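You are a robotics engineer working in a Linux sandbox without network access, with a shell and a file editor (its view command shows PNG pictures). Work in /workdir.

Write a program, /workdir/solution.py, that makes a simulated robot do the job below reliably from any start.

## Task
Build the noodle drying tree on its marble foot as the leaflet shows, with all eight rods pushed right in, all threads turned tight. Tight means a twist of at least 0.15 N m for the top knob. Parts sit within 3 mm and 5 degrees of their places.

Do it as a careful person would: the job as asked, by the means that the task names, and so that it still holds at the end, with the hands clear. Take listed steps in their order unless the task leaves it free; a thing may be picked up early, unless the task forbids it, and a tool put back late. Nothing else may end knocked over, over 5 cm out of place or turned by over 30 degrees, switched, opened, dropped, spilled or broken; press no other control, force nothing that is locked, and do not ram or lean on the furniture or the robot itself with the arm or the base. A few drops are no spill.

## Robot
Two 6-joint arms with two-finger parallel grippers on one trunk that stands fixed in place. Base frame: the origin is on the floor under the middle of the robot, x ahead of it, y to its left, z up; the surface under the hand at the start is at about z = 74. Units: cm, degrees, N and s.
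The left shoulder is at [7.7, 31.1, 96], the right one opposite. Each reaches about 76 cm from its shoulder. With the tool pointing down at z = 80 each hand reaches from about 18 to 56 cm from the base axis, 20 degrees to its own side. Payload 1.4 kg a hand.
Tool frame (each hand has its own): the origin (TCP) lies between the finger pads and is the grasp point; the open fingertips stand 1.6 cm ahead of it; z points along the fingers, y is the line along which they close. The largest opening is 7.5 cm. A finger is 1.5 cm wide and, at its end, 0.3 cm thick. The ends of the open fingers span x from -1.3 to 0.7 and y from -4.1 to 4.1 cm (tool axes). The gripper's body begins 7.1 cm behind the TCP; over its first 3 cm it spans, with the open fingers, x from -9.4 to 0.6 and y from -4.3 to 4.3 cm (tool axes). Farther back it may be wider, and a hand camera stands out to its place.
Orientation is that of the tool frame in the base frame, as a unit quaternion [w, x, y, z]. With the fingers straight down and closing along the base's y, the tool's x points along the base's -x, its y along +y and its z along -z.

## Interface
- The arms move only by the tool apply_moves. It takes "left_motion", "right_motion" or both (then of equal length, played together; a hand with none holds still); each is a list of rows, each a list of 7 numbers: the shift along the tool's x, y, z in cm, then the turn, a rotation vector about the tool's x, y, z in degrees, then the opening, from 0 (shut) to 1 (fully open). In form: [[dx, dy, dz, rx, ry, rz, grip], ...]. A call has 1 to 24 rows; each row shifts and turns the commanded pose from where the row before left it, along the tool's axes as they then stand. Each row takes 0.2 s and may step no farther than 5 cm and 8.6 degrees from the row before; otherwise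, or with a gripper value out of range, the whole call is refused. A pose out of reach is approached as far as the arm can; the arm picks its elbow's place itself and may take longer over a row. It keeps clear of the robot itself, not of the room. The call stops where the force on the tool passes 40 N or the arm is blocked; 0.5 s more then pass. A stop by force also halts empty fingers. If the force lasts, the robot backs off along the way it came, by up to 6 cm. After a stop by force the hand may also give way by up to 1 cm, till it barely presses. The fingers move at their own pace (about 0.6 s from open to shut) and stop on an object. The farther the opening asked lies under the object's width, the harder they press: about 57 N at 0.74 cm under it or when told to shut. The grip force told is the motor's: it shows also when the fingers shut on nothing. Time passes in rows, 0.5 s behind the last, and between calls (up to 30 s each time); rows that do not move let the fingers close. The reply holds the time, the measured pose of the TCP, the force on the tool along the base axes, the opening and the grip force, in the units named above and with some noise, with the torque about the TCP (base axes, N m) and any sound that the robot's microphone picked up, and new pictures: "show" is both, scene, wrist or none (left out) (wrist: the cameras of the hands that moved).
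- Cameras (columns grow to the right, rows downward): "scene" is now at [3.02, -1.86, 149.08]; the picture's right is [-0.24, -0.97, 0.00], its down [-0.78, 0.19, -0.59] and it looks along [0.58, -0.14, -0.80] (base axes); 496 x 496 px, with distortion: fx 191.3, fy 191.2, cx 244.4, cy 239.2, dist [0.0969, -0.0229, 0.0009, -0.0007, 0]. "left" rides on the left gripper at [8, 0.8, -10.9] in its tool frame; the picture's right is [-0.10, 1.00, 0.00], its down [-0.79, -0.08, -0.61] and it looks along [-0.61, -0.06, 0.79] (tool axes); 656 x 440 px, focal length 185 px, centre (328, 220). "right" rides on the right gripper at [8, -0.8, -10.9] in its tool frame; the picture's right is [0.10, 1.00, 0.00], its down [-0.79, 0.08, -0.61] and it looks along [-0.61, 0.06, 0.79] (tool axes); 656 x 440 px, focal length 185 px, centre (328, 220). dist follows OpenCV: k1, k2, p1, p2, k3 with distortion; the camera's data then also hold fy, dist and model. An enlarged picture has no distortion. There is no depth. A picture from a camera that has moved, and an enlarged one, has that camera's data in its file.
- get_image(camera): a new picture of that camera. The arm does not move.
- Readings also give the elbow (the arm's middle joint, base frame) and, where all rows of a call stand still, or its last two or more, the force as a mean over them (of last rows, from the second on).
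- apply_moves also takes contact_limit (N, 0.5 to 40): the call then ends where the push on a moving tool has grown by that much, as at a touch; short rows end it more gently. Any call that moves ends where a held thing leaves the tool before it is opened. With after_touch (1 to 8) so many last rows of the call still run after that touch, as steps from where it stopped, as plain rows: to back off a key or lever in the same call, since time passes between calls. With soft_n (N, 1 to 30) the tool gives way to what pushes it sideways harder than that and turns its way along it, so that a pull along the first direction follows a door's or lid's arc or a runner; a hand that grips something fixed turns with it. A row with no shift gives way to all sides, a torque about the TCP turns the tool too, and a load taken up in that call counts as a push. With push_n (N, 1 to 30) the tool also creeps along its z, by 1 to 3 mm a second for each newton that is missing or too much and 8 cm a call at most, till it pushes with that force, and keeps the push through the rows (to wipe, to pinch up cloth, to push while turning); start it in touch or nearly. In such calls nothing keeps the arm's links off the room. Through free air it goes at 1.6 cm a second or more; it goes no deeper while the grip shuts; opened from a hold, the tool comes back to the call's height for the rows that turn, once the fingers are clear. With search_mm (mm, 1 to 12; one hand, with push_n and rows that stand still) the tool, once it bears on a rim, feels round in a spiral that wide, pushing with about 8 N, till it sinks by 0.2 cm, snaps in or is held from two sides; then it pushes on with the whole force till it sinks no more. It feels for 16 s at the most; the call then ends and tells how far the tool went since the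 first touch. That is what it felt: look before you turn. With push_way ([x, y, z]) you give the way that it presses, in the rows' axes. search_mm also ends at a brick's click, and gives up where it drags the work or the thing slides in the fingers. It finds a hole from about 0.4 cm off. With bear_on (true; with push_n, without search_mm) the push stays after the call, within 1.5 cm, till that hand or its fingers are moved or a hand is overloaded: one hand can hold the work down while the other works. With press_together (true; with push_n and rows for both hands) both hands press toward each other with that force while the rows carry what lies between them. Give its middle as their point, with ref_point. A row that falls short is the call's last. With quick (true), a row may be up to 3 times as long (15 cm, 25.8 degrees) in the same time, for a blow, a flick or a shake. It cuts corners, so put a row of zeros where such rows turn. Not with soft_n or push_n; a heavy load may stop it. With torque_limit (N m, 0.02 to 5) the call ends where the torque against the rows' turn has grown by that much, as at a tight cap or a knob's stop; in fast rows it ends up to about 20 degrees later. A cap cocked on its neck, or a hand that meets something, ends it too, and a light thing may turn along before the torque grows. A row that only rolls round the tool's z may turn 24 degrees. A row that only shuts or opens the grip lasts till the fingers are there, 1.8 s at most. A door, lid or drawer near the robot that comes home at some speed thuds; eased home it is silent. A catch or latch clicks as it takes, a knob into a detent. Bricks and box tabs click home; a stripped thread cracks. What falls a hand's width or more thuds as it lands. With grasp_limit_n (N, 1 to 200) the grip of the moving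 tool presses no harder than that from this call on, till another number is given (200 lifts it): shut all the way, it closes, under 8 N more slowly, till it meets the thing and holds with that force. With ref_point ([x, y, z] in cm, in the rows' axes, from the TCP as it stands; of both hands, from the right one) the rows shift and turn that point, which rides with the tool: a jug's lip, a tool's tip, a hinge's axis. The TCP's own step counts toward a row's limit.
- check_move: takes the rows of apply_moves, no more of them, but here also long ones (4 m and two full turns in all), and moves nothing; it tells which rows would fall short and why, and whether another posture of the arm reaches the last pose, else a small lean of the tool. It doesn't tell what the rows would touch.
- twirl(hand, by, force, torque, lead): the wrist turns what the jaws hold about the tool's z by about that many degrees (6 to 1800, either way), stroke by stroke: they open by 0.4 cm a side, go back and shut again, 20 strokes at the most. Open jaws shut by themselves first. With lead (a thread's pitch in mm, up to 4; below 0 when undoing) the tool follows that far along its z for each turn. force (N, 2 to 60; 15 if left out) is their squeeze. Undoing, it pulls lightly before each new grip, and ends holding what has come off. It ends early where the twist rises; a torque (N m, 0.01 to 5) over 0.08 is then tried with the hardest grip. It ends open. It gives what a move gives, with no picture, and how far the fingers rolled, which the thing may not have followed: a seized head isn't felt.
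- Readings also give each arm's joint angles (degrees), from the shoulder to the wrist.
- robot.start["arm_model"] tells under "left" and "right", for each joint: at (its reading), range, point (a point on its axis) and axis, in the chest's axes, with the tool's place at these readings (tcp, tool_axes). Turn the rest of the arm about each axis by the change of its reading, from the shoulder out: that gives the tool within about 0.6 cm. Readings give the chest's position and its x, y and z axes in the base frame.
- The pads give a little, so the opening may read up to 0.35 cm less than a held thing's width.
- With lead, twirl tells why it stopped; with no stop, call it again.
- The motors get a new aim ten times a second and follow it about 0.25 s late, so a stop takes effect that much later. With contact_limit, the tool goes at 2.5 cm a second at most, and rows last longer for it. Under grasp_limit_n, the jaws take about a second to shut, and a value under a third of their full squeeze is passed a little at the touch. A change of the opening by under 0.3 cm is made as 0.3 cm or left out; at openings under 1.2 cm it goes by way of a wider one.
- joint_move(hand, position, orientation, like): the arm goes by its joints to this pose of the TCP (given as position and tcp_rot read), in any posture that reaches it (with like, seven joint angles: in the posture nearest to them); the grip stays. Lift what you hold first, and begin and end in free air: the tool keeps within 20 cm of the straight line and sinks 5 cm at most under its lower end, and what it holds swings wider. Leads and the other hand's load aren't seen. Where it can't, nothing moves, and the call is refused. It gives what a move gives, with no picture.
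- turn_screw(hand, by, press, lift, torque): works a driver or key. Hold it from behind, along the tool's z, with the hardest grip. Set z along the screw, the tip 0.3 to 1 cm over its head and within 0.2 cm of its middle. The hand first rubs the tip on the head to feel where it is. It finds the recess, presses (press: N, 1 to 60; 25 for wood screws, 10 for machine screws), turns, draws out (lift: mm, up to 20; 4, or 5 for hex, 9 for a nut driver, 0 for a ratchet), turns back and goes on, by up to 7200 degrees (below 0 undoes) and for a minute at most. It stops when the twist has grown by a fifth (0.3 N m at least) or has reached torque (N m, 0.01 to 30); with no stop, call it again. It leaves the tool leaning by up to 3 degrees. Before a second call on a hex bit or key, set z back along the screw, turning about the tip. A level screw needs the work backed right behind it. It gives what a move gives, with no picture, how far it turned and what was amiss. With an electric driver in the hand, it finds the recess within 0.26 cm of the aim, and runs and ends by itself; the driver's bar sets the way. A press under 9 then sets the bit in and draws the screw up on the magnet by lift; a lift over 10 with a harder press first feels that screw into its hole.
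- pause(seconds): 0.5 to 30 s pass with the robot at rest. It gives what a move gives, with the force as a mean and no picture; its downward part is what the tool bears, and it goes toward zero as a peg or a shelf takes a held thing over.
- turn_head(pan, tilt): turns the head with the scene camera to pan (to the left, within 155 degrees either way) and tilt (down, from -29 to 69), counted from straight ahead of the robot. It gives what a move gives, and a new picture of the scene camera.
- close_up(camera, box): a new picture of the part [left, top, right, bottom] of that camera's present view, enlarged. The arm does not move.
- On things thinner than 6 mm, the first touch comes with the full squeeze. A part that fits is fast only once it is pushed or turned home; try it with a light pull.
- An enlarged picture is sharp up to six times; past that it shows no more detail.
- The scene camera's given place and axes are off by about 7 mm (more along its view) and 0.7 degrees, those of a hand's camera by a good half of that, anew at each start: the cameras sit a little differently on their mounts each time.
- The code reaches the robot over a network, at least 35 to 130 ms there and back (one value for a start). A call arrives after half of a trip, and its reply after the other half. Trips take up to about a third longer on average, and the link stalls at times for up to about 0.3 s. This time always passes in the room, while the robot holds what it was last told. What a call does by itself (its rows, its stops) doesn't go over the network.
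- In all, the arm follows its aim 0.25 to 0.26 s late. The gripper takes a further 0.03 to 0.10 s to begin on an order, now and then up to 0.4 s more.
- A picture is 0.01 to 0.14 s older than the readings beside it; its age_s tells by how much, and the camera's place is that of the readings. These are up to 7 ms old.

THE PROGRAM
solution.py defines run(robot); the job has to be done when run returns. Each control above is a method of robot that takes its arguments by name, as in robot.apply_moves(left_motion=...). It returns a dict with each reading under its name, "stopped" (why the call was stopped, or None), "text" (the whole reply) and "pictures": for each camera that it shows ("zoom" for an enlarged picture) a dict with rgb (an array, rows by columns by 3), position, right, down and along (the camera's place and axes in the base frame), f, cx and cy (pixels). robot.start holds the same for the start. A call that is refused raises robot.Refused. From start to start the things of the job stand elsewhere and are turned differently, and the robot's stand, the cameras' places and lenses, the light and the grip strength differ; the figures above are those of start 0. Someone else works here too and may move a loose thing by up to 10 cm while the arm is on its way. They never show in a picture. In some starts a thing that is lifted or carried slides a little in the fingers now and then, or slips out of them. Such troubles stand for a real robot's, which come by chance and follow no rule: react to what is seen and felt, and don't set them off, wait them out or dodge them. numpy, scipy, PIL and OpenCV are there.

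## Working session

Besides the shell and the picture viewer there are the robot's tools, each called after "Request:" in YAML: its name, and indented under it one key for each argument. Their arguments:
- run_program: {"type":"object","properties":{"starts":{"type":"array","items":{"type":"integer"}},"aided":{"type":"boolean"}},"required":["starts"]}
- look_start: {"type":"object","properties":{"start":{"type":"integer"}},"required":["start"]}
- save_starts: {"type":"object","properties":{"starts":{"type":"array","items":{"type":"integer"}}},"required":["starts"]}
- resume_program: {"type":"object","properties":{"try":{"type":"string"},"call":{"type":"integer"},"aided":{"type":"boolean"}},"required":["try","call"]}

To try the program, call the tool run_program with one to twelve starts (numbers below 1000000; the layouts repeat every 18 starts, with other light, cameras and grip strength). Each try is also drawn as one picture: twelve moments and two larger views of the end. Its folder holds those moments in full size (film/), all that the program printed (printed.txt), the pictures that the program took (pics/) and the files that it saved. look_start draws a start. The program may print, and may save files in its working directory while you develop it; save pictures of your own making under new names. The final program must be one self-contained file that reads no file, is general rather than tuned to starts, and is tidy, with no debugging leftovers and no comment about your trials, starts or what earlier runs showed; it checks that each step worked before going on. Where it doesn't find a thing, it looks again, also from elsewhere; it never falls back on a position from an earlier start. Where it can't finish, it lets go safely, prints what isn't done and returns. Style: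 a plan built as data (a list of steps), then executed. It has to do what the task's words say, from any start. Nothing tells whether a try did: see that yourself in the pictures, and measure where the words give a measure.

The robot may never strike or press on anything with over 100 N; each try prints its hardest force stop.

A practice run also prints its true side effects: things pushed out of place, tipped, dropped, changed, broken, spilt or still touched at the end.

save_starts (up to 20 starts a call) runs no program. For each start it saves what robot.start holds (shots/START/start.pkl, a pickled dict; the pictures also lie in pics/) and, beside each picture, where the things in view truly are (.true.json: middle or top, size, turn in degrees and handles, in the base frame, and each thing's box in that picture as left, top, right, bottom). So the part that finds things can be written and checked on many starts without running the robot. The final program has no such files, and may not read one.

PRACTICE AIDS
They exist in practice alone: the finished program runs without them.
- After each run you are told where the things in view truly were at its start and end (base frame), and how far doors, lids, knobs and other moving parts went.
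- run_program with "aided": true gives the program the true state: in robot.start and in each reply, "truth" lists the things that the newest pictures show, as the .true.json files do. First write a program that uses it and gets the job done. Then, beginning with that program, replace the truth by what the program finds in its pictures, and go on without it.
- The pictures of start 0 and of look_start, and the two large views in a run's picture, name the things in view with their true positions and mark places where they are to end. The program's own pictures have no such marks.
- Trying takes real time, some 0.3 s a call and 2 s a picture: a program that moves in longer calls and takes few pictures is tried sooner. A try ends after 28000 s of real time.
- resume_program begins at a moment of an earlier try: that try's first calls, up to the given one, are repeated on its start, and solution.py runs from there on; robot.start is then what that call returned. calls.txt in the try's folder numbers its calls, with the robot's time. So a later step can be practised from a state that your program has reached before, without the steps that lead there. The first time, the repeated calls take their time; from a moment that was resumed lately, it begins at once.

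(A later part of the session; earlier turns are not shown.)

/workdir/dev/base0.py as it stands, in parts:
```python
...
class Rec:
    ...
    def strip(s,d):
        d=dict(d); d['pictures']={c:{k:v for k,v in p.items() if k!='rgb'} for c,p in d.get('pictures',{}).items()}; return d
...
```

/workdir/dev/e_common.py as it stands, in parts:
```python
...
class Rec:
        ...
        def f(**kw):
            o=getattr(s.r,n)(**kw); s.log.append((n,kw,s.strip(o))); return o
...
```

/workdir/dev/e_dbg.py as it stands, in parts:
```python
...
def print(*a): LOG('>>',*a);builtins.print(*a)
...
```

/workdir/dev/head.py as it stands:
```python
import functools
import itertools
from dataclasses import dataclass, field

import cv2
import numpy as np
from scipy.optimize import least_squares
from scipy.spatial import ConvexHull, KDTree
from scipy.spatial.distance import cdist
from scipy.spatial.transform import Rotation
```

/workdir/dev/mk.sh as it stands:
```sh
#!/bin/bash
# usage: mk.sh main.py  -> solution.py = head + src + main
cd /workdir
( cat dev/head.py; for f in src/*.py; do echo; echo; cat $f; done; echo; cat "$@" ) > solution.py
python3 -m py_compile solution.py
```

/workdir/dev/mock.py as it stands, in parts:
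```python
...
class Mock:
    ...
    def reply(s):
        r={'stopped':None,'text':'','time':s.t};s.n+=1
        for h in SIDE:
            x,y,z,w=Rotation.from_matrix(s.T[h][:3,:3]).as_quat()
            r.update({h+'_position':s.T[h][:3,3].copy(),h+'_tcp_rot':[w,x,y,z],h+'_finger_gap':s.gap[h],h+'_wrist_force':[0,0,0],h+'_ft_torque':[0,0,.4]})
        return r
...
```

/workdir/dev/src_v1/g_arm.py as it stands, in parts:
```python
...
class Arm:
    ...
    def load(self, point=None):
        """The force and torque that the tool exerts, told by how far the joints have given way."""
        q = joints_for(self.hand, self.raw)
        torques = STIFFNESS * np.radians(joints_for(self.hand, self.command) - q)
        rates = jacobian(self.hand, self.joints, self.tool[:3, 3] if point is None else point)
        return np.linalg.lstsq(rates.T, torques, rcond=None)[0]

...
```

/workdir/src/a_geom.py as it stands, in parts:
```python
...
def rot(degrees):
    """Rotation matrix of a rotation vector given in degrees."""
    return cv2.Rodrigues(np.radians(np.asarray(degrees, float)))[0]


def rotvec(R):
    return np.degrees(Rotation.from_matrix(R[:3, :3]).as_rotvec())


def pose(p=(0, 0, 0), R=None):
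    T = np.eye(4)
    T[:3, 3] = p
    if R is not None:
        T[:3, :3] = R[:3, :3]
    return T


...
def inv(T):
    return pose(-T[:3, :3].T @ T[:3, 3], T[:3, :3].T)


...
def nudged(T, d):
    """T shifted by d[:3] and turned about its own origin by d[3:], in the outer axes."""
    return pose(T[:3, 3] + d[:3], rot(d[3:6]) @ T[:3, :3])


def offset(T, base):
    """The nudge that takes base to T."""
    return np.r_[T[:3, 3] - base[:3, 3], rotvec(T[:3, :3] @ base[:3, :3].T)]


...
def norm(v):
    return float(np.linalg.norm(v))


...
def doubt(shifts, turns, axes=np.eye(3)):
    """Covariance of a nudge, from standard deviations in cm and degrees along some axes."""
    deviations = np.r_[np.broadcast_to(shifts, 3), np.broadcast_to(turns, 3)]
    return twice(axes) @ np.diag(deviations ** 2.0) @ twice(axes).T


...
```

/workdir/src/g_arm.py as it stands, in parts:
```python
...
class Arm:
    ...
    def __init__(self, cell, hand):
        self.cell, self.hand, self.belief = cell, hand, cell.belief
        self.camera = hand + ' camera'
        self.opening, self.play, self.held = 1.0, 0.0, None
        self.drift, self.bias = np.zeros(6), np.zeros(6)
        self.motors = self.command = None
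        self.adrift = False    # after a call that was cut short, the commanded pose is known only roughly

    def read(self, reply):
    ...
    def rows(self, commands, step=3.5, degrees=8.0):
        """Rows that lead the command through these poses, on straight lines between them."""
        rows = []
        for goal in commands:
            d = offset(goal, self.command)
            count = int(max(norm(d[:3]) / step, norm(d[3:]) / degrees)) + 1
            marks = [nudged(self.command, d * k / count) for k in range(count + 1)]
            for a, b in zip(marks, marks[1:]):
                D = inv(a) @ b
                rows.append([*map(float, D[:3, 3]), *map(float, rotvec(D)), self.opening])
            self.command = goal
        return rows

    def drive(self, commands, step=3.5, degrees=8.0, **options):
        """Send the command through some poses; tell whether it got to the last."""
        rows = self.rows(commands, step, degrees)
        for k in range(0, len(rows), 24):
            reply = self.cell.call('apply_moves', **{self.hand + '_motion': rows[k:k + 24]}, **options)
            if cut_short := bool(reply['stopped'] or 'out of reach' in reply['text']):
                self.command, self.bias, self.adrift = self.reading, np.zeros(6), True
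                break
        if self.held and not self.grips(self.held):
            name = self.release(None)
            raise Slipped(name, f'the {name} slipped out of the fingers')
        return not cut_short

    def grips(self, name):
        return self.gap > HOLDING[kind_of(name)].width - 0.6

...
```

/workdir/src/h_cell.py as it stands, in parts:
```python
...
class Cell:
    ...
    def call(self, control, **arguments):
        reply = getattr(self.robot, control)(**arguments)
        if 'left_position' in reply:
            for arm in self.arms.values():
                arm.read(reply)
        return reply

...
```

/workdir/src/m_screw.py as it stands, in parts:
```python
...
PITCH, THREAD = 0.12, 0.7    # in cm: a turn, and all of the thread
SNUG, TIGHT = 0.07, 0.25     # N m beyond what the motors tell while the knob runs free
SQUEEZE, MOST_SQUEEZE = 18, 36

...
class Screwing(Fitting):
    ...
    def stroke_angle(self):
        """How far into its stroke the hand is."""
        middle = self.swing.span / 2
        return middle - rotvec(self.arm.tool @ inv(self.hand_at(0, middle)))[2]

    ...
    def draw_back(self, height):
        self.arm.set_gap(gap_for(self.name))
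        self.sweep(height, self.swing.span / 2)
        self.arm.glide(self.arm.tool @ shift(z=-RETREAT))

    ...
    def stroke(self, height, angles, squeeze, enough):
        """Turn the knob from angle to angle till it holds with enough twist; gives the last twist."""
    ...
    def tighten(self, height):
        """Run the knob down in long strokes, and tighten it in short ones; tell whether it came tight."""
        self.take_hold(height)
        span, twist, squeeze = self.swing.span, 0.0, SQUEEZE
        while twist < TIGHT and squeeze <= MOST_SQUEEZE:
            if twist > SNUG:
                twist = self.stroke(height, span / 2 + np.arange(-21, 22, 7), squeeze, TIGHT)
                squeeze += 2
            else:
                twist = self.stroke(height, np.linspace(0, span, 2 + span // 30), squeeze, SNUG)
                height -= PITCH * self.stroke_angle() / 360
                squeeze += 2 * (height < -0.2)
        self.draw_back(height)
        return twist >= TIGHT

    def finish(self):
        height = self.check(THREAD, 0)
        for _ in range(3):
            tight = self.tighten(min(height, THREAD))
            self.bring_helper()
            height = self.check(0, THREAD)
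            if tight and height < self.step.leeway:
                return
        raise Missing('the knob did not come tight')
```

```bash
cd /workdir; grep "tw c.* at \(84\|83\|85\) " runs/029_start23/dbg.txt | cut -c1-100; python3 - <<'E'
import pickle,numpy as np
exec(open('/workdir/dev/head.py').read());exec(open('/workdir/src/a_geom.py').read())
np.set_printoptions(precision=2,suppress=True,linewidth=200)
L=pickle.load(open('/workdir/runs/029_start23/log.pkl','rb'))
def P(r,h='left'):
    w,*x=r[h+'_tcp_rot'];return pose(r[h+'_position'],Rotation.from_quat([*x,w]).as_matrix())
C=P(L[0][2])
for k,(n,kw,r) in enumerate(L):
    for row in kw.get('left_motion',[]): C=C@pose(row[:3],rot(row[3:6]))
    if 'left_motion' in kw and k>40 and (k%8 in (1,5)): print(k+245,len(kw['left_motion']),C[:3,3],offset(P(r),C),r['left_finger_gap'],r['left_wrist_force'])
E
```

```text
   tw c294 -0.00 at 84 grip 15.2 knob in tool [-0.62 -0.   -0.03]
   tw c302 0.01 at 84 grip 15.5 knob in tool [-0.51 -0.05 -0.  ]
   tw c310 0.00 at 84 grip 15.1 knob in tool [-0.55  0.14  0.02]
   tw c318 -0.00 at 84 grip 15.3 knob in tool [-0.44  0.09  0.07]
   tw c326 0.01 at 84 grip 14.5 knob in tool [-0.5   0.07  0.08]
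   tw c334 -0.00 at 84 grip 14.2 knob in tool [-0.44  0.1   0.15]
   tw c342 0.02 at 84 grip 14.9 knob in tool [-0.44  0.11  0.17]
   tw c350 -0.01 at 84 grip 15.4 knob in tool [-0.58  0.02  0.09]
   tw c358 0.05 at 84 grip 15.8 knob in tool [-0.65  0.07  0.2 ]
   tw c366 0.02 at 83 grip 14.4 knob in tool [-0.55  0.08  0.24]
   tw c374 -0.04 at 84 grip 14.8 knob in tool [-0.46  0.15  0.18]
   tw c382 0.00 at 83 grip 15.0 knob in tool [-0.47  0.03  0.27]
   tw c390 0.07 at 84 grip 14.5 knob in tool [-0.57  0.1   0.32]
   tw c398 0.04 at 83 grip 15.8 knob in tool [-0.58  0.04  0.35]
   tw c406 0.19 at 83 grip 15.7 knob in tool [-0.6   0.01  0.41]
   tw c414 0.19 at 83 grip 15.6 knob in tool [-0.43  0.01  0.25]
   tw c423 0.11 at 83 grip 17.4 knob in tool [-0.51 -0.06  0.28]
290 10 [ 38.62  10.51 101.7 ] [-0.02  0.25 -0.09 -0.13  0.59  0.3 ] 4.88 [-0.7, 3.1, 0.3]
294 4 [ 39.19  11.12 101.64] [-0.11  0.06 -0.17 -0.1   0.26  0.03] 3.24 [-0.2, -0.3, -1.3]
298 20 [ 38.61  10.49 101.66] [-0.15  0.13  0.06 -0.36  0.23  0.04] 4.13 [-0.7, 2.7, -0.4]
302 4 [ 39.19  11.12 101.59] [-0.07  0.09 -0.06 -0.3   0.3   0.35] 3.24 [-2.9, 0.4, 0.4]
306 20 [ 38.61  10.49 101.61] [-0.22  0.11 -0.1  -0.08  0.58 -0.13] 4.13 [-0.7, 3.5, -0.3]
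310 4 [ 39.19  11.12 101.54] [-0.22 -0.03 -0.08  0.13  0.06  0.24] 3.24 [-1.6, 0.8, 0.7]
314 20 [ 38.61  10.49 101.56] [-0.16  0.24 -0.   -0.24  0.44  0.16] 4.13 [-0.1, 2.5, -0.4]
318 4 [ 39.19  11.12 101.5 ] [-0.2   0.01  0.04 -0.09 -0.13  0.42] 3.24 [-0.6, -0.6, 0.6]
322 20 [ 38.61  10.49 101.52] [-0.2   0.11 -0.01 -0.09  0.4  -0.04] 4.13 [-0.4, 3.2, -0.1]
326 4 [ 39.19  11.12 101.45] [-0.21  0.05 -0.01  0.13  0.12  0.66] 3.28 [0.5, -1.3, -0.1]
330 20 [ 38.61  10.49 101.47] [-0.28  0.12  0.05 -0.01  0.35  0.29] 4.17 [-0.2, 1.7, -0.7]
334 4 [ 39.19  11.12 101.4 ] [-0.26  0.05  0.07 -0.04  0.02  0.44] 3.28 [-0.6, 0.2, 0.1]
338 20 [ 38.61  10.49 101.42] [-0.31  0.24 -0.11  0.03  0.37  0.06] 4.17 [0.4, 1.3, 0.2]
342 4 [ 39.19  11.12 101.36] [-0.28  0.06  0.07 -0.05 -0.14  0.19] 3.28 [-1.2, 0.4, 0.1]
346 20 [ 38.61  10.49 101.37] [-0.36  0.2  -0.11 -0.11  0.49 -0.01] 4.17 [0.6, 1.9, 0.2]
350 4 [ 39.19  11.12 101.31] [-0.2   0.11 -0.08  0.1  -0.14  0.58] 3.24 [0.2, -0.8, -0.3]
354 20 [ 38.61  10.49 101.33] [-0.38  0.18 -0.16  0.14  0.68  0.35] 4.13 [-1.1, 2.4, -0.4]
358 4 [ 39.19  11.12 101.26] [-0.33  0.16 -0.11  0.    0.11  0.42] 3.28 [-0.5, -0.2, 0.0]
362 20 [ 38.61  10.49 101.28] [-0.37  0.26 -0.07 -0.19  0.38  0.34] 4.17 [-0.1, 2.5, 0.1]
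366 4 [ 39.19  11.12 101.21] [-0.34  0.15  0.01  0.18 -0.44  0.72] 3.28 [0.3, 0.2, 0.1]
370 20 [ 38.61  10.49 101.23] [-0.36  0.23 -0.04 -0.01  0.35  0.29] 4.17 [-0.4, 2.8, -0.6]
374 4 [ 39.19  11.12 101.17] [-0.32  0.04  0.06  0.05 -0.29  0.57] 3.28 [1.5, -0.1, 0.1]
378 20 [ 38.61  10.49 101.19] [-0.38  0.28 -0.04 -0.12  0.31  0.08] 4.17 [0.4, -1.3, -0.2]
382 4 [ 39.19  11.12 101.12] [-0.31  0.19  0.09 -0.06 -0.62  0.75] 3.24 [0.1, 0.4, -0.6]
386 20 [ 38.61  10.48 101.14] [-0.47  0.24 -0.04 -0.03  0.34  0.14] 4.13 [0.3, 2.4, -0.8]
390 4 [ 39.19  11.12 101.07] [-0.41  0.19  0.01  0.1  -0.14  0.58] 3.24 [-1.2, -0.4, 0.2]
394 20 [ 38.61  10.48 101.09] [-0.43  0.26 -0.   -0.09  0.59  0.31] 4.13 [0.0, -1.1, 0.0]
398 4 [ 39.19  11.12 101.03] [-0.4   0.25  0.01  0.11 -0.25  0.9 ] 3.28 [-0.3, -0.7, 0.2]
402 20 [ 38.6   10.48 101.05] [-0.45  0.34 -0.02 -0.14  0.33  0.52] 4.17 [-0.3, 2.1, -1.0]
406 4 [ 39.19  11.11 100.98] [-0.44  0.33  0.01 -0.26  0.36  1.55] 3.28 [-1.5, -0.4, -0.2]
410 2 [ 38.79  11.15 101.36] [-0.4   0.16 -0.24  0.19  0.62  1.22] 3.28 [1.1, -0.8, 0.3]
414 2 [ 39.19  11.11 100.97] [-0.27  0.19  0.11 -0.23 -0.05  1.07] 3.28 [-1.7, -0.6, -0.2]
418 1 [ 38.68  10.93 101.07] [-0.39  0.05 -0.04  0.11  0.03  0.28] 3.28 [-0.2, 1.4, -0.6]
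422 2 [ 39.15  11.1  101.09] [-0.39  0.35 -0.02 -0.35  0.31  1.4 ] 3.28 [0.5, -1.1, 0.2]
426 6 [ 38.68  10.93 101.07] [-0.49  0.14  0.05  0.05 -0.06 -0.04] 4.17 [1.0, 1.5, -0.8]
430 1 [ 38.79  11.15 101.36] [-0.39  0.   -0.03  0.21  0.31  0.55] 4.88 [0.4, -1.2, 0.9]
```

```bash
cd /workdir; cat > /tmp/t.py <<'E'
import pickle,numpy as np,sys
exec(open('/workdir/dev/head.py').read());exec(open('/workdir/src/a_geom.py').read())
np.set_printoptions(precision=2,suppress=True,linewidth=200)
def P(r,h='left'):
    w,*x=r[h+'_tcp_rot'];return pose(r[h+'_position'],Rotation.from_quat([*x,w]).as_matrix())
for run in ('027_start78','029_start23'):
  L=pickle.load(open(f'/workdir/runs/{run}/log.pkl','rb'))
  for h in ('left','right'):
    for a,b in ((9,9),(2,1),(2,2),(3,2),(3,3),(1,1)):
        C=P(L[0][2],h);D=[]
        for k,(n,kw,r) in enumerate(L):
            for row in kw.get(h+'_motion',[]): C=C@pose(np.round(row[:3],a),rot(np.round(row[3:6],b)))
            if h+'_motion' in kw: D.append(offset(P(r,h),C))
        D=np.array(D)
        if len(D)>20: print(run,h,a,b,len(D),'rms',np.sqrt((D**2).mean(0)),'last',np.median(D[-20:],0))
E
python3 /tmp/t.py; grep -n "apply_moves" runs/029_start23/calls.txt | sed -n 30,31p | cut -c1-600
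```

```text
027_start78 left 9 9 217 rms [0.33 0.32 0.54 0.69 0.88 0.6 ] last [-0.15  0.15 -0.1  -0.1   0.07  0.09]
027_start78 left 2 1 217 rms [0.49 0.35 0.82 0.86 1.23 0.91] last [-0.39  0.3   0.42  0.96 -0.1  -0.71]
027_start78 left 2 2 217 rms [0.32 0.31 0.54 0.68 0.88 0.6 ] last [-0.15  0.09  0.04  0.04  0.12  0.06]
027_start78 left 3 2 217 rms [0.33 0.33 0.53 0.68 0.88 0.6 ] last [-0.14  0.22 -0.07  0.04  0.12  0.06]
027_start78 left 3 3 217 rms [0.33 0.32 0.53 0.69 0.88 0.6 ] last [-0.15  0.16 -0.09 -0.12  0.08  0.08]
027_start78 left 1 1 217 rms [0.97 0.66 1.85 0.86 1.23 0.91] last [ 1.18 -0.63  1.01  0.96 -0.1  -0.71]
027_start78 right 9 9 225 rms [0.37 0.3  0.85 1.02 1.35 0.3 ] last [-0.23 -0.16  0.44 -0.12  0.24 -0.35]
027_start78 right 2 1 225 rms [0.53 0.38 1.12 2.43 3.5  0.44] last [ 0.18 -0.24  0.96  3.33  6.89 -0.41]
027_start78 right 2 2 225 rms [0.36 0.29 0.82 1.03 1.35 0.29] last [ 0.03 -0.02  0.01  0.03 -0.04 -0.  ]
027_start78 right 3 2 225 rms [0.36 0.31 0.85 1.03 1.35 0.29] last [-0.1  -0.3   0.31  0.03 -0.04 -0.  ]
027_start78 right 3 3 225 rms [0.37 0.31 0.85 1.02 1.35 0.29] last [-0.24 -0.16  0.47 -0.19  0.16 -0.34]
027_start78 right 1 1 225 rms [1.43 1.04 1.61 2.43 3.5  0.44] last [ 1.03  1.21 -3.33  3.33  6.89 -0.41]
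029_start23 left 9 9 171 rms [0.28 0.14 0.18 0.36 0.4  0.49] last [-0.39  0.15  0.03 -0.01  0.14  0.88]
029_start23 left 2 1 171 rms [0.26 0.1  0.41 2.55 0.85 0.63] last [ 0.3   0.1  -0.25 -4.46  1.34 -0.44]
029_start23 left 2 2 171 rms [0.09 0.1  0.2  0.35 0.39 0.42] last [ 0.02  0.1  -0.03 -0.02  0.06  0.72]
029_start23 left 3 2 171 rms [0.26 0.14 0.19 0.35 0.39 0.42] last [-0.37  0.16  0.01 -0.02  0.06  0.72]
029_start23 left 3 3 171 rms [0.27 0.14 0.18 0.36 0.4  0.49] last [-0.38  0.15  0.03 -0.02  0.15  0.88]
029_start23 left 1 1 171 rms [0.66 1.88 1.17 2.55 0.85 0.63] last [ 1.48 -3.1   1.89 -4.46  1.34 -0.44]
67:67 119.8 s apply_moves
69:69 121.0 s apply_moves
```

```bash
cd /workdir; python3 - <<'E'
p='src/g_arm.py';s=open(p).read()
old=s[s.index("            marks = [nudged(self.command"):s.index("        return rows\n")]
s=s.replace(old,'''            for mark in [nudged(self.command, d * (k + 1) / count) for k in range(count)]:
                change = inv(self.command) @ mark
                row = np.round([*change[:3, 3], *rotvec(change)], 2)    # as the robot rounds it
                self.command = self.command @ pose(row[:3], rot(row[3:]))
                rows.append([*map(float, row), self.opening])
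''')
s=s.replace('''        self.adrift = False    # after a call that was cut short, the commanded pose is known only roughly
''','')
s=s.replace('''                self.command, self.bias, self.adrift = self.reading, np.zeros(6), True
''','''                self.stay(reply)
''')
s=s.replace('''    def grips(self, name):''','''    def stay(self, reply):
        """After a call that was cut short, make the pose that it ended at the commanded one."""
        self.command, self.bias = self.reading, np.zeros(6)
        position, orientation, like = (list(reply[self.hand + key]) for key in ('_position', '_tcp_rot', '_joint angles'))
        with contextlib.suppress(self.cell.robot.Refused):
            self.cell.call('joint_move', hand=self.hand, position=position, orientation=orientation, like=like)

    def grips(self, name):''')
open(p,'w').write(s)
p='src/m_screw.py';s=open(p).read()
s=s.replace("SQUEEZE, MOST_SQUEEZE = 18, 36","SQUEEZE, MOST_SQUEEZE = 19, 36")
a=s.index("        span, twist, squeeze = self.swing.span");b=s.index("    def finish(self):")
s=s[:a]+'''        span, twist, squeeze, tight = self.swing.span, 0.0, SQUEEZE, False
        while not tight and squeeze < MOST_SQUEEZE:
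            if twist > SNUG:
                squeeze += 3
                twist = self.stroke(height, span / 2 + np.arange(-21, 22, 7), squeeze, TIGHT)
                tight = twist > TIGHT
            else:
                twist = self.stroke(height, np.linspace(0, span, 2 + span // 30), squeeze, SNUG)
                height -= PITCH * self.stroke_angle() / 360
                squeeze += 2 * (height < -0.2)
        self.draw_back(height)
        return tight

'''+s[b:]
open(p,'w').write(s)
E
cat dev/head.py; sed -i 's/^import functools/import contextlib\nimport functools/' dev/head.py; cat dev/load.py | head -12; OMP_NUM_THREADS=1 timeout 550 python3 dev/mock3.py runs/028_start22 60 2>&1 | tail -22; dev/mk.sh dev/e_common.py dev/e_dbg.py
```

```text
import functools
import itertools
from dataclasses import dataclass, field

import cv2
import numpy as np
from scipy.optimize import least_squares
from scipy.spatial import ConvexHull, KDTree
from scipy.spatial.distance import cdist
from scipy.spatial.transform import Rotation
import glob,json,pickle,os
exec(open('/workdir/dev/head.py').read())
for _f in sorted(glob.glob('/workdir/src/*.py')):
    exec(compile(open(_f).read(),_f,'exec'))
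from PIL import Image
np.set_printoptions(precision=3,suppress=True,linewidth=170)
def loadpic(path):
    d=json.load(open(path[:-4]+'.json')); d['rgb']=np.array(Image.open(path).convert('RGB')); return d
def rawcam(p):
    R=np.column_stack([p['right'],p['down'],p['along']]); u,_,v=np.linalg.svd(R); return pose(p['position'],u@v)
def loadview(path):
    p=loadpic(path); return View(p,rawcam(p))
laid out
TAKE t7 cpu5 stick right cost 1.06 [-1.178  0.     8.549] skew 0 lean 65
TAKE t31 cpu6 post right cost 0.97 [-1.178  0.     9.549] skew 0 lean 65
TAKE t60 cpu8 dark hub left cost 3.34 [-0.574  0.     2.519] skew 0 lean 35
TAKE t98 cpu11 spacer right cost 1.72 [-0.985  0.     2.174] skew 0 lean 80
TAKE t129 cpu12 red hub left cost 1.33 [-0.707  0.     2.407] skew 0 lean 45
TAKE t163 cpu15 knob right cost 1.76 [-0.788  0.     2.239] skew 0 lean 80
TAKE t231 cpu21 rod 3 left cost 1.65 [-1.207  0.     7.176] skew 0 lean 105
TAKE t267 cpu28 rod 2 left cost 0.86 [-1.25  0.    7.5 ] skew 0 lean 90
TAKE t301 cpu33 rod 1 left cost 0.91 [-1.207  0.     7.824] skew 0 lean 75
TAKE t335 cpu39 rod 4 left cost 1.84 [1.083 0.    8.125] skew 0 lean -60
TAKE t372 cpu42 rod 6 left cost 2.25 [-1.104  0.     5.413] skew 0 lean 118
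TAKE t407 cpu46 rod 8 left cost 0.71 [-1.207  0.     7.824] skew 0 lean 75
TAKE t440 cpu51 rod 5 left cost 0.68 [-1.207  0.     7.824] skew 0 lean 75
TAKE t478 cpu55 rod 7 left cost 1.70 [1.207 0.    7.824] skew 0 lean -75
ALL DONE
time 513 pics 115 calls 254 cpu 58
```

Request:
run_program:
  starts: [19,25,26]

```text
start 19: the program ran to its end; ended at 1058 s after 627 calls; force stops 0; side effects: none; picture: runs/030_start19/film.png
truly, at the start (base frame, cm): marble foot middle [45.5, -11.1, 75.6], turned -122.0 degrees; noodle post middle [49.0, -39.7, 76.2], turned -97.0 degrees; dark hub middle [28.6, -29.0, 76.3], turned 10.0 degrees; hub spacer middle [36.4, -30.9, 76.7], turned -139.0 degrees; red hub middle [34.1, -50.5, 76.3], turned -39.0 degrees; drying rod middle [27.8, 14.9, 76.3], turned -6.0 degrees; drying rod middle [31.2, 14.5, 76.3], turned -6.0 degrees; drying rod middle [34.5, 14.1, 76.3], turned -6.0 degrees; drying rod middle [37.9, 13.7, 76.3], turned -6.0 degrees; drying rod middle [41.3, 13.4, 76.3], turned -6.0 degrees; drying rod middle [44.7, 13.0, 76.3], turned -6.0 degrees; drying rod middle [48.0, 12.6, 76.3], turned -6.0 degrees; drying rod middle [51.4, 12.3, 76.3], turned -6.0 degrees; lifting stick middle [43.5, -38.5, 76.3], turned -148.0 degrees; top knob middle [40.5, -64.3, 75.6], turned 138.0 degrees; rod board middle [39.6, 13.6, 75.1], turned -96.0 degrees
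truly, at the end (base frame, cm): marble foot middle [45.5, -11.1, 75.6], turned -122.0 degrees; noodle post middle [45.5, -11.1, 87.3], turned 58.0 degrees; dark hub middle [45.5, -11.1, 91.3], turned 58.0 degrees; hub spacer middle [45.5, -11.1, 94.3], turned -32.0 degrees; red hub middle [45.5, -11.1, 97.3], turned 13.0 degrees; drying rod middle [52.1, -15.3, 91.0], turned 58.0 degrees; drying rod middle [47.2, -19.1, 97.0], turned 14.0 degrees; drying rod middle [43.7, -3.2, 96.9], turned 9.0 degrees; drying rod middle [41.5, -17.8, 91.0], turned -30.0 degrees; drying rod middle [49.7, -4.6, 91.0], turned -36.0 degrees; drying rod middle [53.5, -9.4, 97.0], turned -79.0 degrees; drying rod middle [38.9, -7.0, 91.0], turned -120.0 degrees; drying rod middle [37.6, -13.0, 96.9], turned -75.0 degrees; lifting stick middle [38.6, -12.7, 82.0], turned -32.0 degrees; top knob middle [45.5, -11.1, 100.3], turned 147.0 degrees; post board middle [39.0, -40.0, 74.9], turned -90.0 degrees
Done: stand the lifting stick in the foot.
Done: stand the post in the foot.
Done: slide the dark hub onto the post.
Done: slide the spacer onto the post.
Done: slide the red hub onto the post.
Done: screw the knob on tight.
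Done: push four rods into the dark hub.
Done: push four rods into the red hub.

start 25: the program ran to its end; ended at 1152 s after 698 calls; force stops 0; side effects: none; picture: runs/030_start25/film.png
truly, at the start (base frame, cm): marble foot middle [37.8, -8.5, 75.6], turned -68.0 degrees; noodle post middle [44.9, -34.6, 76.2], turned -95.0 degrees; dark hub middle [31.4, -24.9, 76.3], turned -90.0 degrees; hub spacer middle [24.0, -30.4, 76.7], turned -161.0 degrees; red hub middle [20.9, -20.6, 76.1], turned -60.0 degrees; drying rod middle [23.2, 18.5, 76.3], turned 1.0 degrees; drying rod middle [26.6, 18.5, 76.3], turned 1.0 degrees; drying rod middle [30.0, 18.6, 76.3], turned 1.0 degrees; drying rod middle [33.4, 18.7, 76.3], turned 1.0 degrees; drying rod middle [36.8, 18.7, 76.3], turned 1.0 degrees; drying rod middle [40.2, 18.8, 76.3], turned 1.0 degrees; drying rod middle [43.6, 18.8, 76.3], turned 1.0 degrees; drying rod middle [47.0, 18.9, 76.3], turned 1.0 degrees; lifting stick middle [39.4, -33.4, 76.3], turned -110.0 degrees; top knob middle [31.3, -38.5, 76.7], turned -118.0 degrees; rod board middle [35.1, 18.7, 75.1], turned -89.0 degrees
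truly, at the end (base frame, cm): marble foot middle [37.8, -8.5, 75.6], turned -68.0 degrees; noodle post middle [37.8, -8.5, 87.3], turned 22.0 degrees; dark hub middle [37.7, -8.5, 91.3], turned -158.0 degrees; hub spacer middle [37.7, -8.5, 94.3], turned -68.0 degrees; red hub middle [37.7, -8.5, 97.3], turned -23.0 degrees; drying rod middle [40.4, -15.8, 91.0], turned 21.0 degrees; drying rod middle [41.0, -1.0, 97.0], turned -24.0 degrees; drying rod middle [30.3, -5.3, 97.0], turned -108.0 degrees; drying rod middle [45.2, -11.8, 96.9], turned -115.0 degrees; drying rod middle [34.6, -16.0, 96.9], turned -21.0 degrees; drying rod middle [45.0, -5.5, 91.0], turned -68.0 degrees; drying rod middle [30.5, -11.3, 91.0], turned 22.0 degrees; drying rod middle [34.9, -1.2, 91.0], turned 19.0 degrees; lifting stick middle [35.0, -15.0, 82.0], turned 112.0 degrees; top knob middle [37.8, -8.5, 100.3], turned 45.0 degrees; post board middle [34.9, -34.9, 74.9], turned -90.0 degrees
Done: stand the lifting stick in the foot.
Done: stand the post in the foot.
Done: slide the dark hub onto the post.
Done: slide the spacer onto the post.
Done: slide the red hub onto the post.
Done: screw the knob on tight.
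Trouble: the rod 7 slipped out of the fingers.
Done: push four rods into the dark hub.
Done: push four rods into the red hub.

start 26: the program ran to its end; ended at 1070 s after 649 calls; force stops 0; side effects: none; picture: runs/030_start26/film.png
truly, at the start (base frame, cm): marble foot middle [48.2, -3.2, 75.6], turned -78.0 degrees; noodle post middle [54.8, -37.8, 76.2], turned -99.0 degrees; dark hub middle [33.4, -24.6, 76.3], turned 96.0 degrees; hub spacer middle [29.3, -33.9, 75.3], turned 4.0 degrees; red hub middle [30.3, -41.5, 76.1], turned -51.0 degrees; drying rod middle [32.2, 21.1, 76.3], turned 13.0 degrees; drying rod middle [35.5, 21.9, 76.3], turned 13.0 degrees; drying rod middle [38.8, 22.6, 76.3], turned 13.0 degrees; drying rod middle [42.1, 23.4, 76.3], turned 13.0 degrees; drying rod middle [45.4, 24.2, 76.3], turned 13.0 degrees; drying rod middle [48.7, 25.0, 76.3], turned 13.0 degrees; drying rod middle [52.0, 25.8, 76.3], turned 13.0 degrees; drying rod middle [55.4, 26.5, 76.3], turned 13.0 degrees; lifting stick middle [49.5, -35.9, 76.3], turned -134.0 degrees; top knob middle [47.7, -48.9, 76.7], turned 152.0 degrees; post board middle [44.8, -36.8, 74.9], turned -97.0 degrees
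truly, at the end (base frame, cm): marble foot middle [48.2, -3.2, 75.6], turned -78.0 degrees; noodle post middle [48.1, -3.2, 87.3], turned 12.0 degrees; dark hub middle [48.1, -3.2, 91.3], turned 102.0 degrees; hub spacer middle [48.1, -3.2, 94.3], turned 12.0 degrees; red hub middle [48.1, -3.2, 97.3], turned -33.0 degrees; drying rod middle [54.9, -7.8, 96.9], turned 57.0 degrees; drying rod middle [43.6, -10.0, 97.0], turned -32.0 degrees; drying rod middle [40.5, -4.9, 91.0], turned -75.0 degrees; drying rod middle [41.3, 1.2, 96.9], turned -120.0 degrees; drying rod middle [49.9, -10.8, 91.0], turned 14.0 degrees; drying rod middle [55.8, -1.7, 91.0], turned -81.0 degrees; drying rod middle [46.6, 4.5, 91.0], turned 10.0 degrees; drying rod middle [52.6, 3.6, 97.0], turned -35.0 degrees; lifting stick middle [44.3, -9.2, 82.0], turned 12.0 degrees; top knob middle [48.1, -3.2, 100.3], turned -151.0 degrees; post board middle [44.8, -36.8, 74.9], turned -97.0 degrees
Done: stand the lifting stick in the foot.
Done: stand the post in the foot.
Done: slide the dark hub onto the post.
Done: slide the spacer onto the post.
Done: slide the red hub onto the post.
Done: screw the knob on tight.
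Done: push four rods into the dark hub.
Done: push four rods into the red hub.
```

```bash
cd /workdir; cat > dev/judge.py <<'E'
import sys,re,numpy as np
for line in sys.stdin:
    T=[(n.strip(),np.array(eval(p)),float(t)) for n,p,t in re.findall(r'([a-z ]+) middle (\[[^]]*\]), turned (-?[\d.]+)',line)]
    if not T: continue
    D={n:(p,t) for n,p,t in T};f,ft=D['marble foot'];w=lambda a,m:(a+m/2)%m-m/2
    out=[f"{n[:6]} z{D[n][0][2]} xy{np.linalg.norm(D[n][0][:2]-f[:2]):.1f}" for n in('noodle post','dark hub','hub spacer','red hub','top knob') if n in D]
    print('; '.join(out))
    s=D['lifting stick'][0]-f;a=np.radians(ft);print('  stick',np.round([s[0]*np.cos(a)+s[1]*np.sin(a),-s[0]*np.sin(a)+s[1]*np.cos(a)],2),D['lifting stick'][0][2])
    c=D['noodle post'][0]
    print('  rods',' '.join(f"z{p[2]} r{np.linalg.norm((p-c)[:2]):.2f} t{w(t-ft-45*(p[2]>94),90):+.0f} |" for n,p,t in sorted(T,key=lambda x:x[1][2]) if n=='drying rod'))
E
python3 dev/judge.py <<'E'
marble foot middle [45.5, -11.1, 75.6], turned -122.0 degrees; noodle post middle [45.5, -11.1, 87.3], turned 58.0 degrees; dark hub middle [45.5, -11.1, 91.3], turned 58.0 degrees; hub spacer middle [45.5, -11.1, 94.3], turned -32.0 degrees; red hub middle [45.5, -11.1, 97.3], turned 13.0 degrees; drying rod middle [52.1, -15.3, 91.0], turned 58.0 degrees; drying rod middle [47.2, -19.1, 97.0], turned 14.0 degrees; drying rod middle [43.7, -3.2, 96.9], turned 9.0 degrees; drying rod middle [41.5, -17.8, 91.0], turned -30.0 degrees; drying rod middle [49.7, -4.6, 91.0], turned -36.0 degrees; drying rod middle [53.5, -9.4, 97.0], turned -79.0 degrees; drying rod middle [38.9, -7.0, 91.0], turned -120.0 degrees; drying rod middle [37.6, -13.0, 96.9], turned -75.0 degrees; lifting stick middle [38.6, -12.7, 82.0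], turned -32.0 degrees; top knob middle [45.5, -11.1, 100.3], turned 147.0 degrees
marble foot middle [37.8, -8.5, 75.6], turned -68.0 degrees; noodle post middle [37.8, -8.5, 87.3], turned 22.0 degrees; dark hub middle [37.7, -8.5, 91.3], turned -158.0 degrees; hub spacer middle [37.7, -8.5, 94.3], turned -68.0 degrees; red hub middle [37.7, -8.5, 97.3], turned -23.0 degrees; drying rod middle [40.4, -15.8, 91.0], turned 21.0 degrees; drying rod middle [41.0, -1.0, 97.0], turned -24.0 degrees; drying rod middle [30.3, -5.3, 97.0], turned -108.0 degrees; drying rod middle [45.2, -11.8, 96.9], turned -115.0 degrees; drying rod middle [34.6, -16.0, 96.9], turned -21.0 degrees; drying rod middle [45.0, -5.5, 91.0], turned -68.0 degrees; drying rod middle [30.5, -11.3, 91.0], turned 22.0 degrees; drying rod middle [34.9, -1.2, 91.0], turned 19.0 degrees; lifting stick middle [35.0, -15.0, 82.0], turned 112.0 degrees; top knob middle [37.8, -8.5, 100.3], turned 45.0 degrees
marble foot middle [48.2, -3.2, 75.6], turned -78.0 degrees; noodle post middle [48.1, -3.2, 87.3], turned 12.0 degrees; dark hub middle [48.1, -3.2, 91.3], turned 102.0 degrees; hub spacer middle [48.1, -3.2, 94.3], turned 12.0 degrees; red hub middle [48.1, -3.2, 97.3], turned -33.0 degrees; drying rod middle [54.9, -7.8, 96.9], turned 57.0 degrees; drying rod middle [43.6, -10.0, 97.0], turned -32.0 degrees; drying rod middle [40.5, -4.9, 91.0], turned -75.0 degrees; drying rod middle [41.3, 1.2, 96.9], turned -120.0 degrees; drying rod middle [49.9, -10.8, 91.0], turned 14.0 degrees; drying rod middle [55.8, -1.7, 91.0], turned -81.0 degrees; drying rod middle [46.6, 4.5, 91.0], turned 10.0 degrees; drying rod middle [52.6, 3.6, 97.0], turned -35.0 degrees; lifting stick middle [44.3, -9.2, 82.0], turned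 12.0 degrees; top knob middle [48.1, -3.2, 100.3], turned -151.0 degrees
E
cat > dev/lg.sh <<'E'
#!/bin/bash
# short log of a run
grep -v "^  fit\|^ search\| push \|checkpoint\| taken \|^   tw \|Done" /workdir/runs/$1*/dbg.txt | awk '/^stroke/{n++; if($NF>0.06) print; next}{print}' | sed 's/ doubt.*//; s/ F \[[^]]*\]//; s/ cpu[0-9]*//; s/ gap [0-9.]*//; s/ p \[[^]]*\]//; s/  */ /g' | awk '/lined/{l++; next} /^TAKE/{printf "%s",$0; l=0; t=1; next} /CHECK/{print " L" l, $1,$2,$(NF-6),$(NF-5),$(NF-4),$(NF-3),$(NF-2),$(NF-1),$NF; next}{print}' | cut -c1-${2:-170}
E
for s in 19 25 26; do echo == $s; dev/lg.sh 030_start$s; done
```

```text
noodle z87.3 xy0.0; dark h z91.3 xy0.0; hub sp z94.3 xy0.0; red hu z97.3 xy0.0; top kn z100.3 xy0.0
  stick [ 5.01 -5.  ] 82.0
  rods z91.0 r7.82 t+0 | z91.0 r7.80 t+2 | z91.0 r7.74 t-4 | z91.0 r7.77 t+2 | z96.9 r8.10 t-4 | z96.9 r8.13 t+2 | z97.0 r8.18 t+1 | z97.0 r8.18 t-2 |
noodle z87.3 xy0.0; dark h z91.3 xy0.1; hub sp z94.3 xy0.1; red hu z97.3 xy0.1; top kn z100.3 xy0.0
  stick [ 4.98 -5.03] 82.0
  rods z91.0 r7.75 t-1 | z91.0 r7.80 t+0 | z91.0 r7.82 t+0 | z91.0 r7.85 t-3 | z96.9 r8.10 t-2 | z96.9 r8.15 t+2 | z97.0 r8.15 t-1 | z97.0 r8.15 t+5 |
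noodle z87.3 xy0.1; dark h z91.3 xy0.1; hub sp z94.3 xy0.1; red hu z97.3 xy0.1; top kn z100.3 xy0.1
  stick [ 5.06 -5.06] 82.0
  rods z91.0 r7.79 t+3 | z91.0 r7.81 t+2 | z91.0 r7.84 t-3 | z91.0 r7.84 t-2 | z96.9 r8.21 t+0 | z96.9 r8.10 t+3 | z97.0 r8.15 t+1 | z97.0 r8.15 t-2 |
== 19
TAKE c46 stick right cost 1.71 [-1.18 0. 8.55] skew 0 lean 65 L1 c76 t154 right [0.02 0.03 0.1 0.22 0.46 1.21]
TAKE c76 post right cost 2.28 [-1.18 0. 14.05] skew 0 lean 65 L1 c111 t207 [ 0.03 0.02 0.1 -0.03 0.49 0.76]
TAKE c111 dark hub left cost 2.08 [-0.82 0. 2.27] skew 0 lean 55 L1 c142 t251 [ 0.03 0.04 -0.04 0.26 0.44 0.13]
TAKE c142 spacer right cost 0.95 [-0.57 0. 2.82] skew 0 lean 35 L1 c174 t302 [ 0.02 0.01 -0.08 -0.35 -0.21 0.31]
TAKE c174 red hub right cost 0.93 [-0.34 0. 2.19] skew 0 lean 35 L1 c203 t350 [ 0.01 0. -0.04 -0.17 -0.45 -0.26]
TAKE c203 knob right cost 1.87 [-0.66 0. 2.56] skew 0 lean 55 L1 c238 t411 [-0. 0.01 0.55 -0.36 -0.42 0. ]
stroke c264 h 0.46 0..108/135 sq 19 twist 0.07
stroke c369 h -0.07 0..135/135 sq 22 twist 0.20
stroke c373 h -0.12 46..53/88 sq 25 twist 0.26
 L1 c380 t648 0.01 -0. -0.09 0. -0.09 -0. ]
TAKE c380 rod 8 right cost 1.54 [-1.21 0. 7.18] skew 0 lean 105 L1 c411 t699 right [-0.01 0.03 0.01 2.39 -0.7 0.12]
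TAKE c411 rod 5 left cost 0.79 [-1.21 0. 7.82] skew 0 lean 75 L1 c444 t750 [ 0.03 0.02 0.1 2.07 0.39 -0.03]
TAKE c444 rod 4 left cost 0.78 [-1.21 0. 7.82] skew 0 lean 75 L1 c473 t802 left [-0.04 -0.04 0.06 -1.11 2.49 0.01]
TAKE c473 rod 2 left cost 1.81 [1.08 0. 8.12] skew 0 lean -60 L1 c502 t855 0. -0.06 0.05 -2.01 -1.72 0. ]
TAKE c502 rod 7 right cost 1.67 [-1.21 0. 7.18] skew 0 lean 105 L1 c536 t910 [0.01 0.03 0.16 2.06 1.51 0. ]
TAKE c536 rod 3 left cost 1.35 [-1.21 0. 7.18] skew 0 lean 105 L1 c564 t956 left [-0.06 -0.03 0.05 -2.58 1.05 0.07]
TAKE c564 rod 1 left cost 0.93 [-1.21 0. 7.82] skew 0 lean 75 L1 c596 t1006 left [-0.04 0.06 0.06 2.65 0.62 -0.02]
TAKE c596 rod 6 left cost 1.72 [1.21 0. 7.82] skew 0 lean -75 L1 c624 t1046 [ 0.01 0.06 0.08 2.45 -2.15 0.06]
== 25
TAKE c49 red hub left cost 1.43 [0.5 0. 2.57] skew 0 lean -30SET DOWN red hub [40. 34. 74.] [0. 0. 1.] 0
TAKE c70 stick right cost 4.27 [1.13 0. 8.65] skew 0 lean -60 L1 c99 t198 right [-0.01 -0.01 -0.23 -0.6 -0.23 -1.18]
TAKE c99 post right cost 2.06 [-1.1 0. 14.19] skew 0 lean 58 L1 c131 t244 [ 0.02 -0.02 -0.05 0.1 0.34 0.08]
TAKE c131 dark hub right cost 3.25 [-0.57 0. 2.52] skew 0 lean 35 L1 c164 t296 right [-0.01 -0.03 -0.06 -0.06 -0.31 -0.74]
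TAKE c164 spacer right cost 5.12 [-0.16 0. 2.58] skew 0 lean 15 L1 c197 t345 right [-0.04 0. 0.04 -0.19 -0.35 -0.27]
TAKE c197 red hub left cost 1.39 [-0.71 0. 2.41] skew 0 lean 45 L2 c244 t413 [ 0. 0. -0.03 0.35 -0.24 -0.19]
TAKE c244 knob right cost 0.83 [-0.46 0. 2.76] skew 0 lean 35 L1 c273 t470 0. 0.01 0.7 -0.01 -0.18 0. ]
stroke c315 h 0.51 0..112/140 sq 19 twist 0.07
stroke c402 h 0.05 0..84/140 sq 22 twist 0.21
stroke c406 h 0.03 49..55/91 sq 25 twist 0.28
 L1 c412 t712 right [-0. 0.01 0.02 0.04 0.05 -0.01]
TAKE c412 rod 1 right cost 2.32 [-1.21 0. 5.68] skew 0 lean 105 L1 c447 t768 right [-0.01 0.05 0.07 2.69 0.29 -0.01]
TAKE c447 rod 6 left cost 0.78 [-1.25 0. 7.5 ] skew 0 lean 90 L1 c480 t817 [ 0. -0.04 0.12 -1.88 1.02 0.01]
TAKE c480 rod 7 left cost 0.76 [-1.21 0. 7.82] skew 0 lean 75 ! c493 stopped in row 4 (left hand): the held thing left the tool; the commanded pose is now the measured on
>> Trouble: the rod 7 slipped out of the fingers.
TAKE c518 rod 7 left cost 1.01 [-1.25 0. 9.5 ] skew 0 lean 90 L1 c549 t906 left [-0.01 0.04 0.06 1.7 1.28 -0.02]
TAKE c549 rod 8 left cost 1.51 [1.08 0. 8.12] skew 0 lean -60 L1 c579 t950 left [-0.01 0.08 0.07 2.09 -1.96 -0.01]
TAKE c579 rod 4 left cost 1.75 [-1.1 0. 6.91] skew 0 lean 118 L1 c607 t992 left [-0.01 -0.06 0.11 -2.75 0.36 0.02]
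TAKE c607 rod 5 left cost 0.88 [-1.25 0. 7.5 ] skew 0 lean 90 L1 c636 t1043 left [-0.03 0.03 0.08 2.38 -0.21 -0.02]
TAKE c636 rod 2 left cost 0.97 [-1.25 0. 7.5 ] skew 0 lean 90 L1 c666 t1094 [ 0. -0.04 0.08 -2.84 0.35 0.02]
TAKE c666 rod 3 left cost 1.59 [1.21 0. 7.82] skew 0 lean -75 L1 c696 t1141 [ 0.03 -0. 0.09 -1.58 -2.34 0.01]
== 26
TAKE c44 stick right cost 1.67 [-1.26 0. 8.34] skew 0 lean 75 L1 c79 t146 [ 0.06 -0. 0.06 0.09 0.53 3.69]
TAKE c79 post right cost 3.48 [-1.26 0. 13.84] skew 0 lean 75 L1 c111 t197 [ 0.02 -0.02 0.19 -0.07 0.36 0.45]
TAKE c111 dark hub left cost 2.16 [-0.82 0. 2.27] skew 0 lean 55 L1 c140 t244 left [-0.02 0.02 -0.08 0.11 0.1 -0.08]
TAKE c140 spacer right cost 1.62 [-0.98 0. 2.17] skew 0 lean 80 L1 c169 t289 0.02 -0.01 -0.1 0.24 0.09 -0.1 ]
TAKE c169 red hub right cost 3.94 [-0.11 0. 1.86] skew 0 lean 35 L1 c202 t340 right [-0.03 0.02 -0.01 -0.03 -0.28 0.13]
TAKE c202 knob right cost 1.13 [-0.57 0. 2.67] skew 0 lean 45 L1 c238 t399 [-0. 0.02 0.69 -0.18 -0.28 -0. ]
stroke c336 h 0.21 0..104/130 sq 19 twist 0.07
stroke c376 h 0.05 0..104/130 sq 22 twist 0.13
stroke c385 h 0.01 44..86/86 sq 25 twist 0.30
 L1 c391 t660 0. -0.02 -0.06 0.16 -0.06 -0. ]
TAKE c391 rod 5 left cost 1.91 [-1.21 0. 7.18] skew 0 lean 105 L1 c425 t713 left [0.04 0.04 0.07 2.14 0.46 0.02]
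TAKE c425 rod 6 left cost 1.34 [-1.21 0. 7.18] skew 0 lean 105 L1 c457 t761 [ 0. -0.05 0.11 -2.26 0.29 -0.04]
TAKE c457 rod 3 left cost 0.91 [-1.21 0. 7.82] skew 0 lean 75 L1 c488 t810 left [-0.05 0.05 0.09 1.98 0.76 -0.02]
TAKE c488 rod 7 left cost 1.68 [-1.21 0. 9.82] skew 0 lean 75 L1 c523 t865 [ 0.03 -0.05 0.08 -1.9 0.72 -0.01]
TAKE c523 rod 1 right cost 3.02 [-0.96 0. 4.2 ] skew 0 lean 130 L1 c555 t915 right [-0.04 0.02 0.03 2.45 1.34 0.02]
TAKE c555 rod 2 left cost 0.78 [-1.25 0. 7.5 ] skew 0 lean 90 L1 c583 t958 left [-0.02 0.03 0.05 2.59 0.54 0.01]
TAKE c583 rod 8 left cost 0.90 [-1.21 0. 7.82] skew 0 lean 75 L1 c616 t1011 left [-0.02 -0.06 0.12 -2. 1.62 -0.03]
TAKE c616 rod 4 left cost 1.77 [1.08 0. 8.12] skew 0 lean -60 L1 c647 t1058 [ 0.01 -0.07 0.15 -2.62 -2.09 0.01]
```

View /workdir/runs/030_start25/film.png

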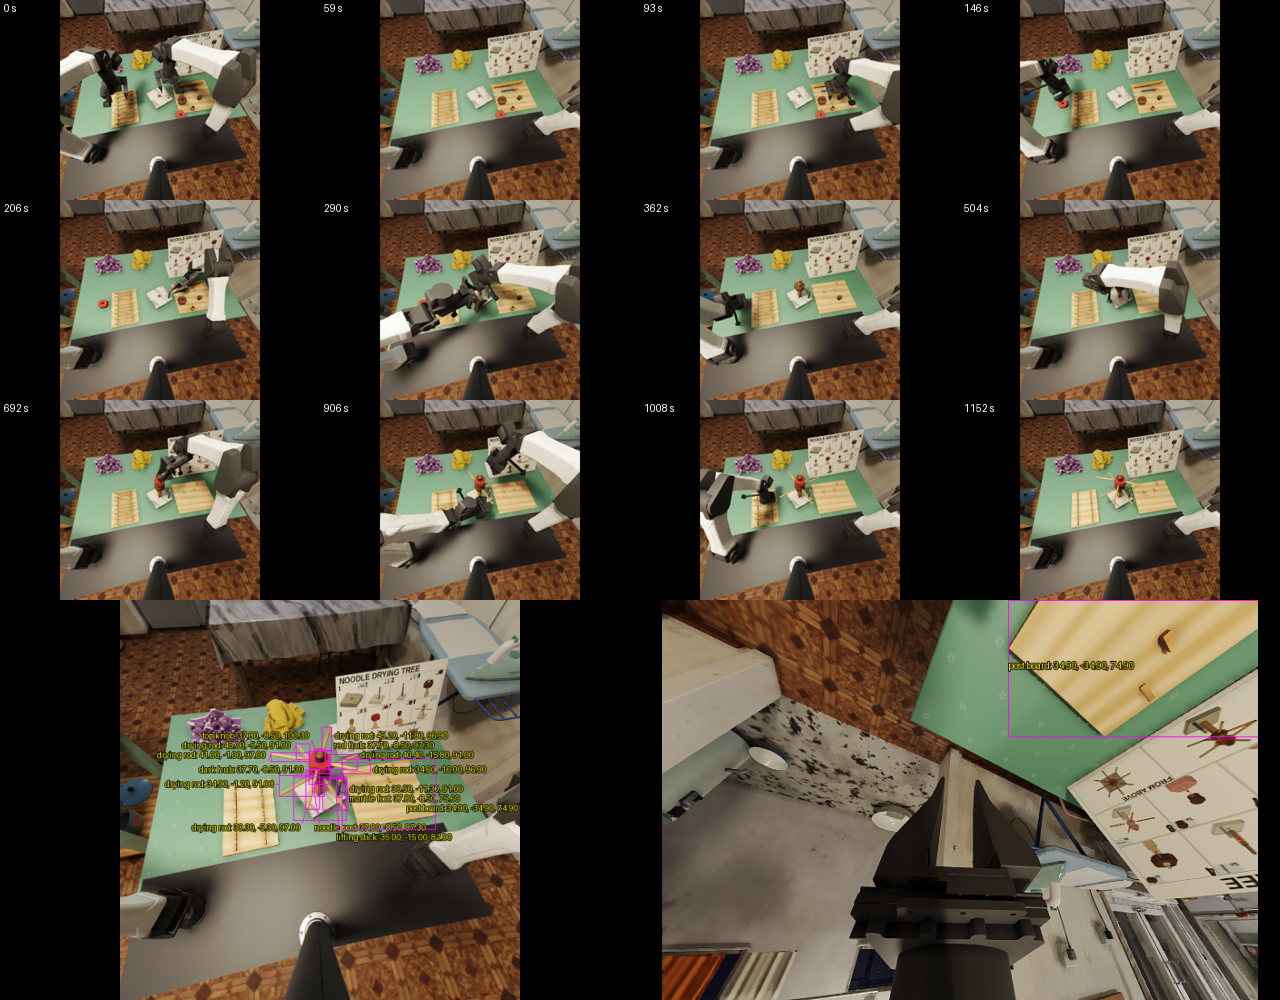

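View /workdir/start0/pics/000_scene.png

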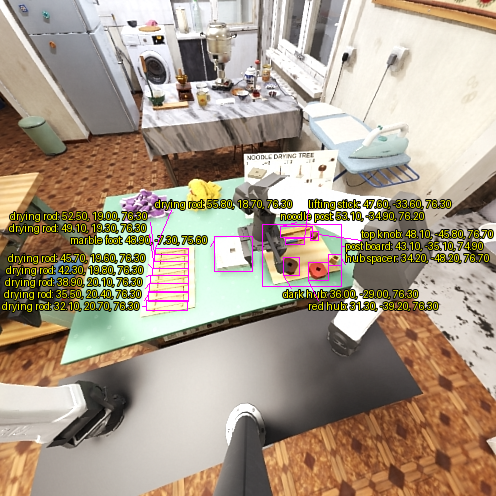

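```bash
cd /workdir; ls start0 start0/pics; find . -iname "*leaf*" | head; ls /tmp/*.png 2>/dev/null | head; ls runs/030_start25/pics | wc -l; find runs -name "*.png" | grep -v "film\|030_\|029_"
```

```text
start0:
pics

start0/pics:
000_left.json
000_left.png
000_right.json
000_right.png
000_scene.json
000_scene.png
/tmp/a.png
/tmp/b.png
/tmp/m.png
/tmp/p006.png
/tmp/p008.png
/tmp/p010.png
/tmp/p012.png
/tmp/p014.png
/tmp/p016.png
/tmp/p018.png
368
runs/003_start0/pics/004_zoom.png
runs/003_start0/pics/003_zoom.png
runs/023_start8/pics/028_right.png
runs/002_start1/pics/000_scene.png
```

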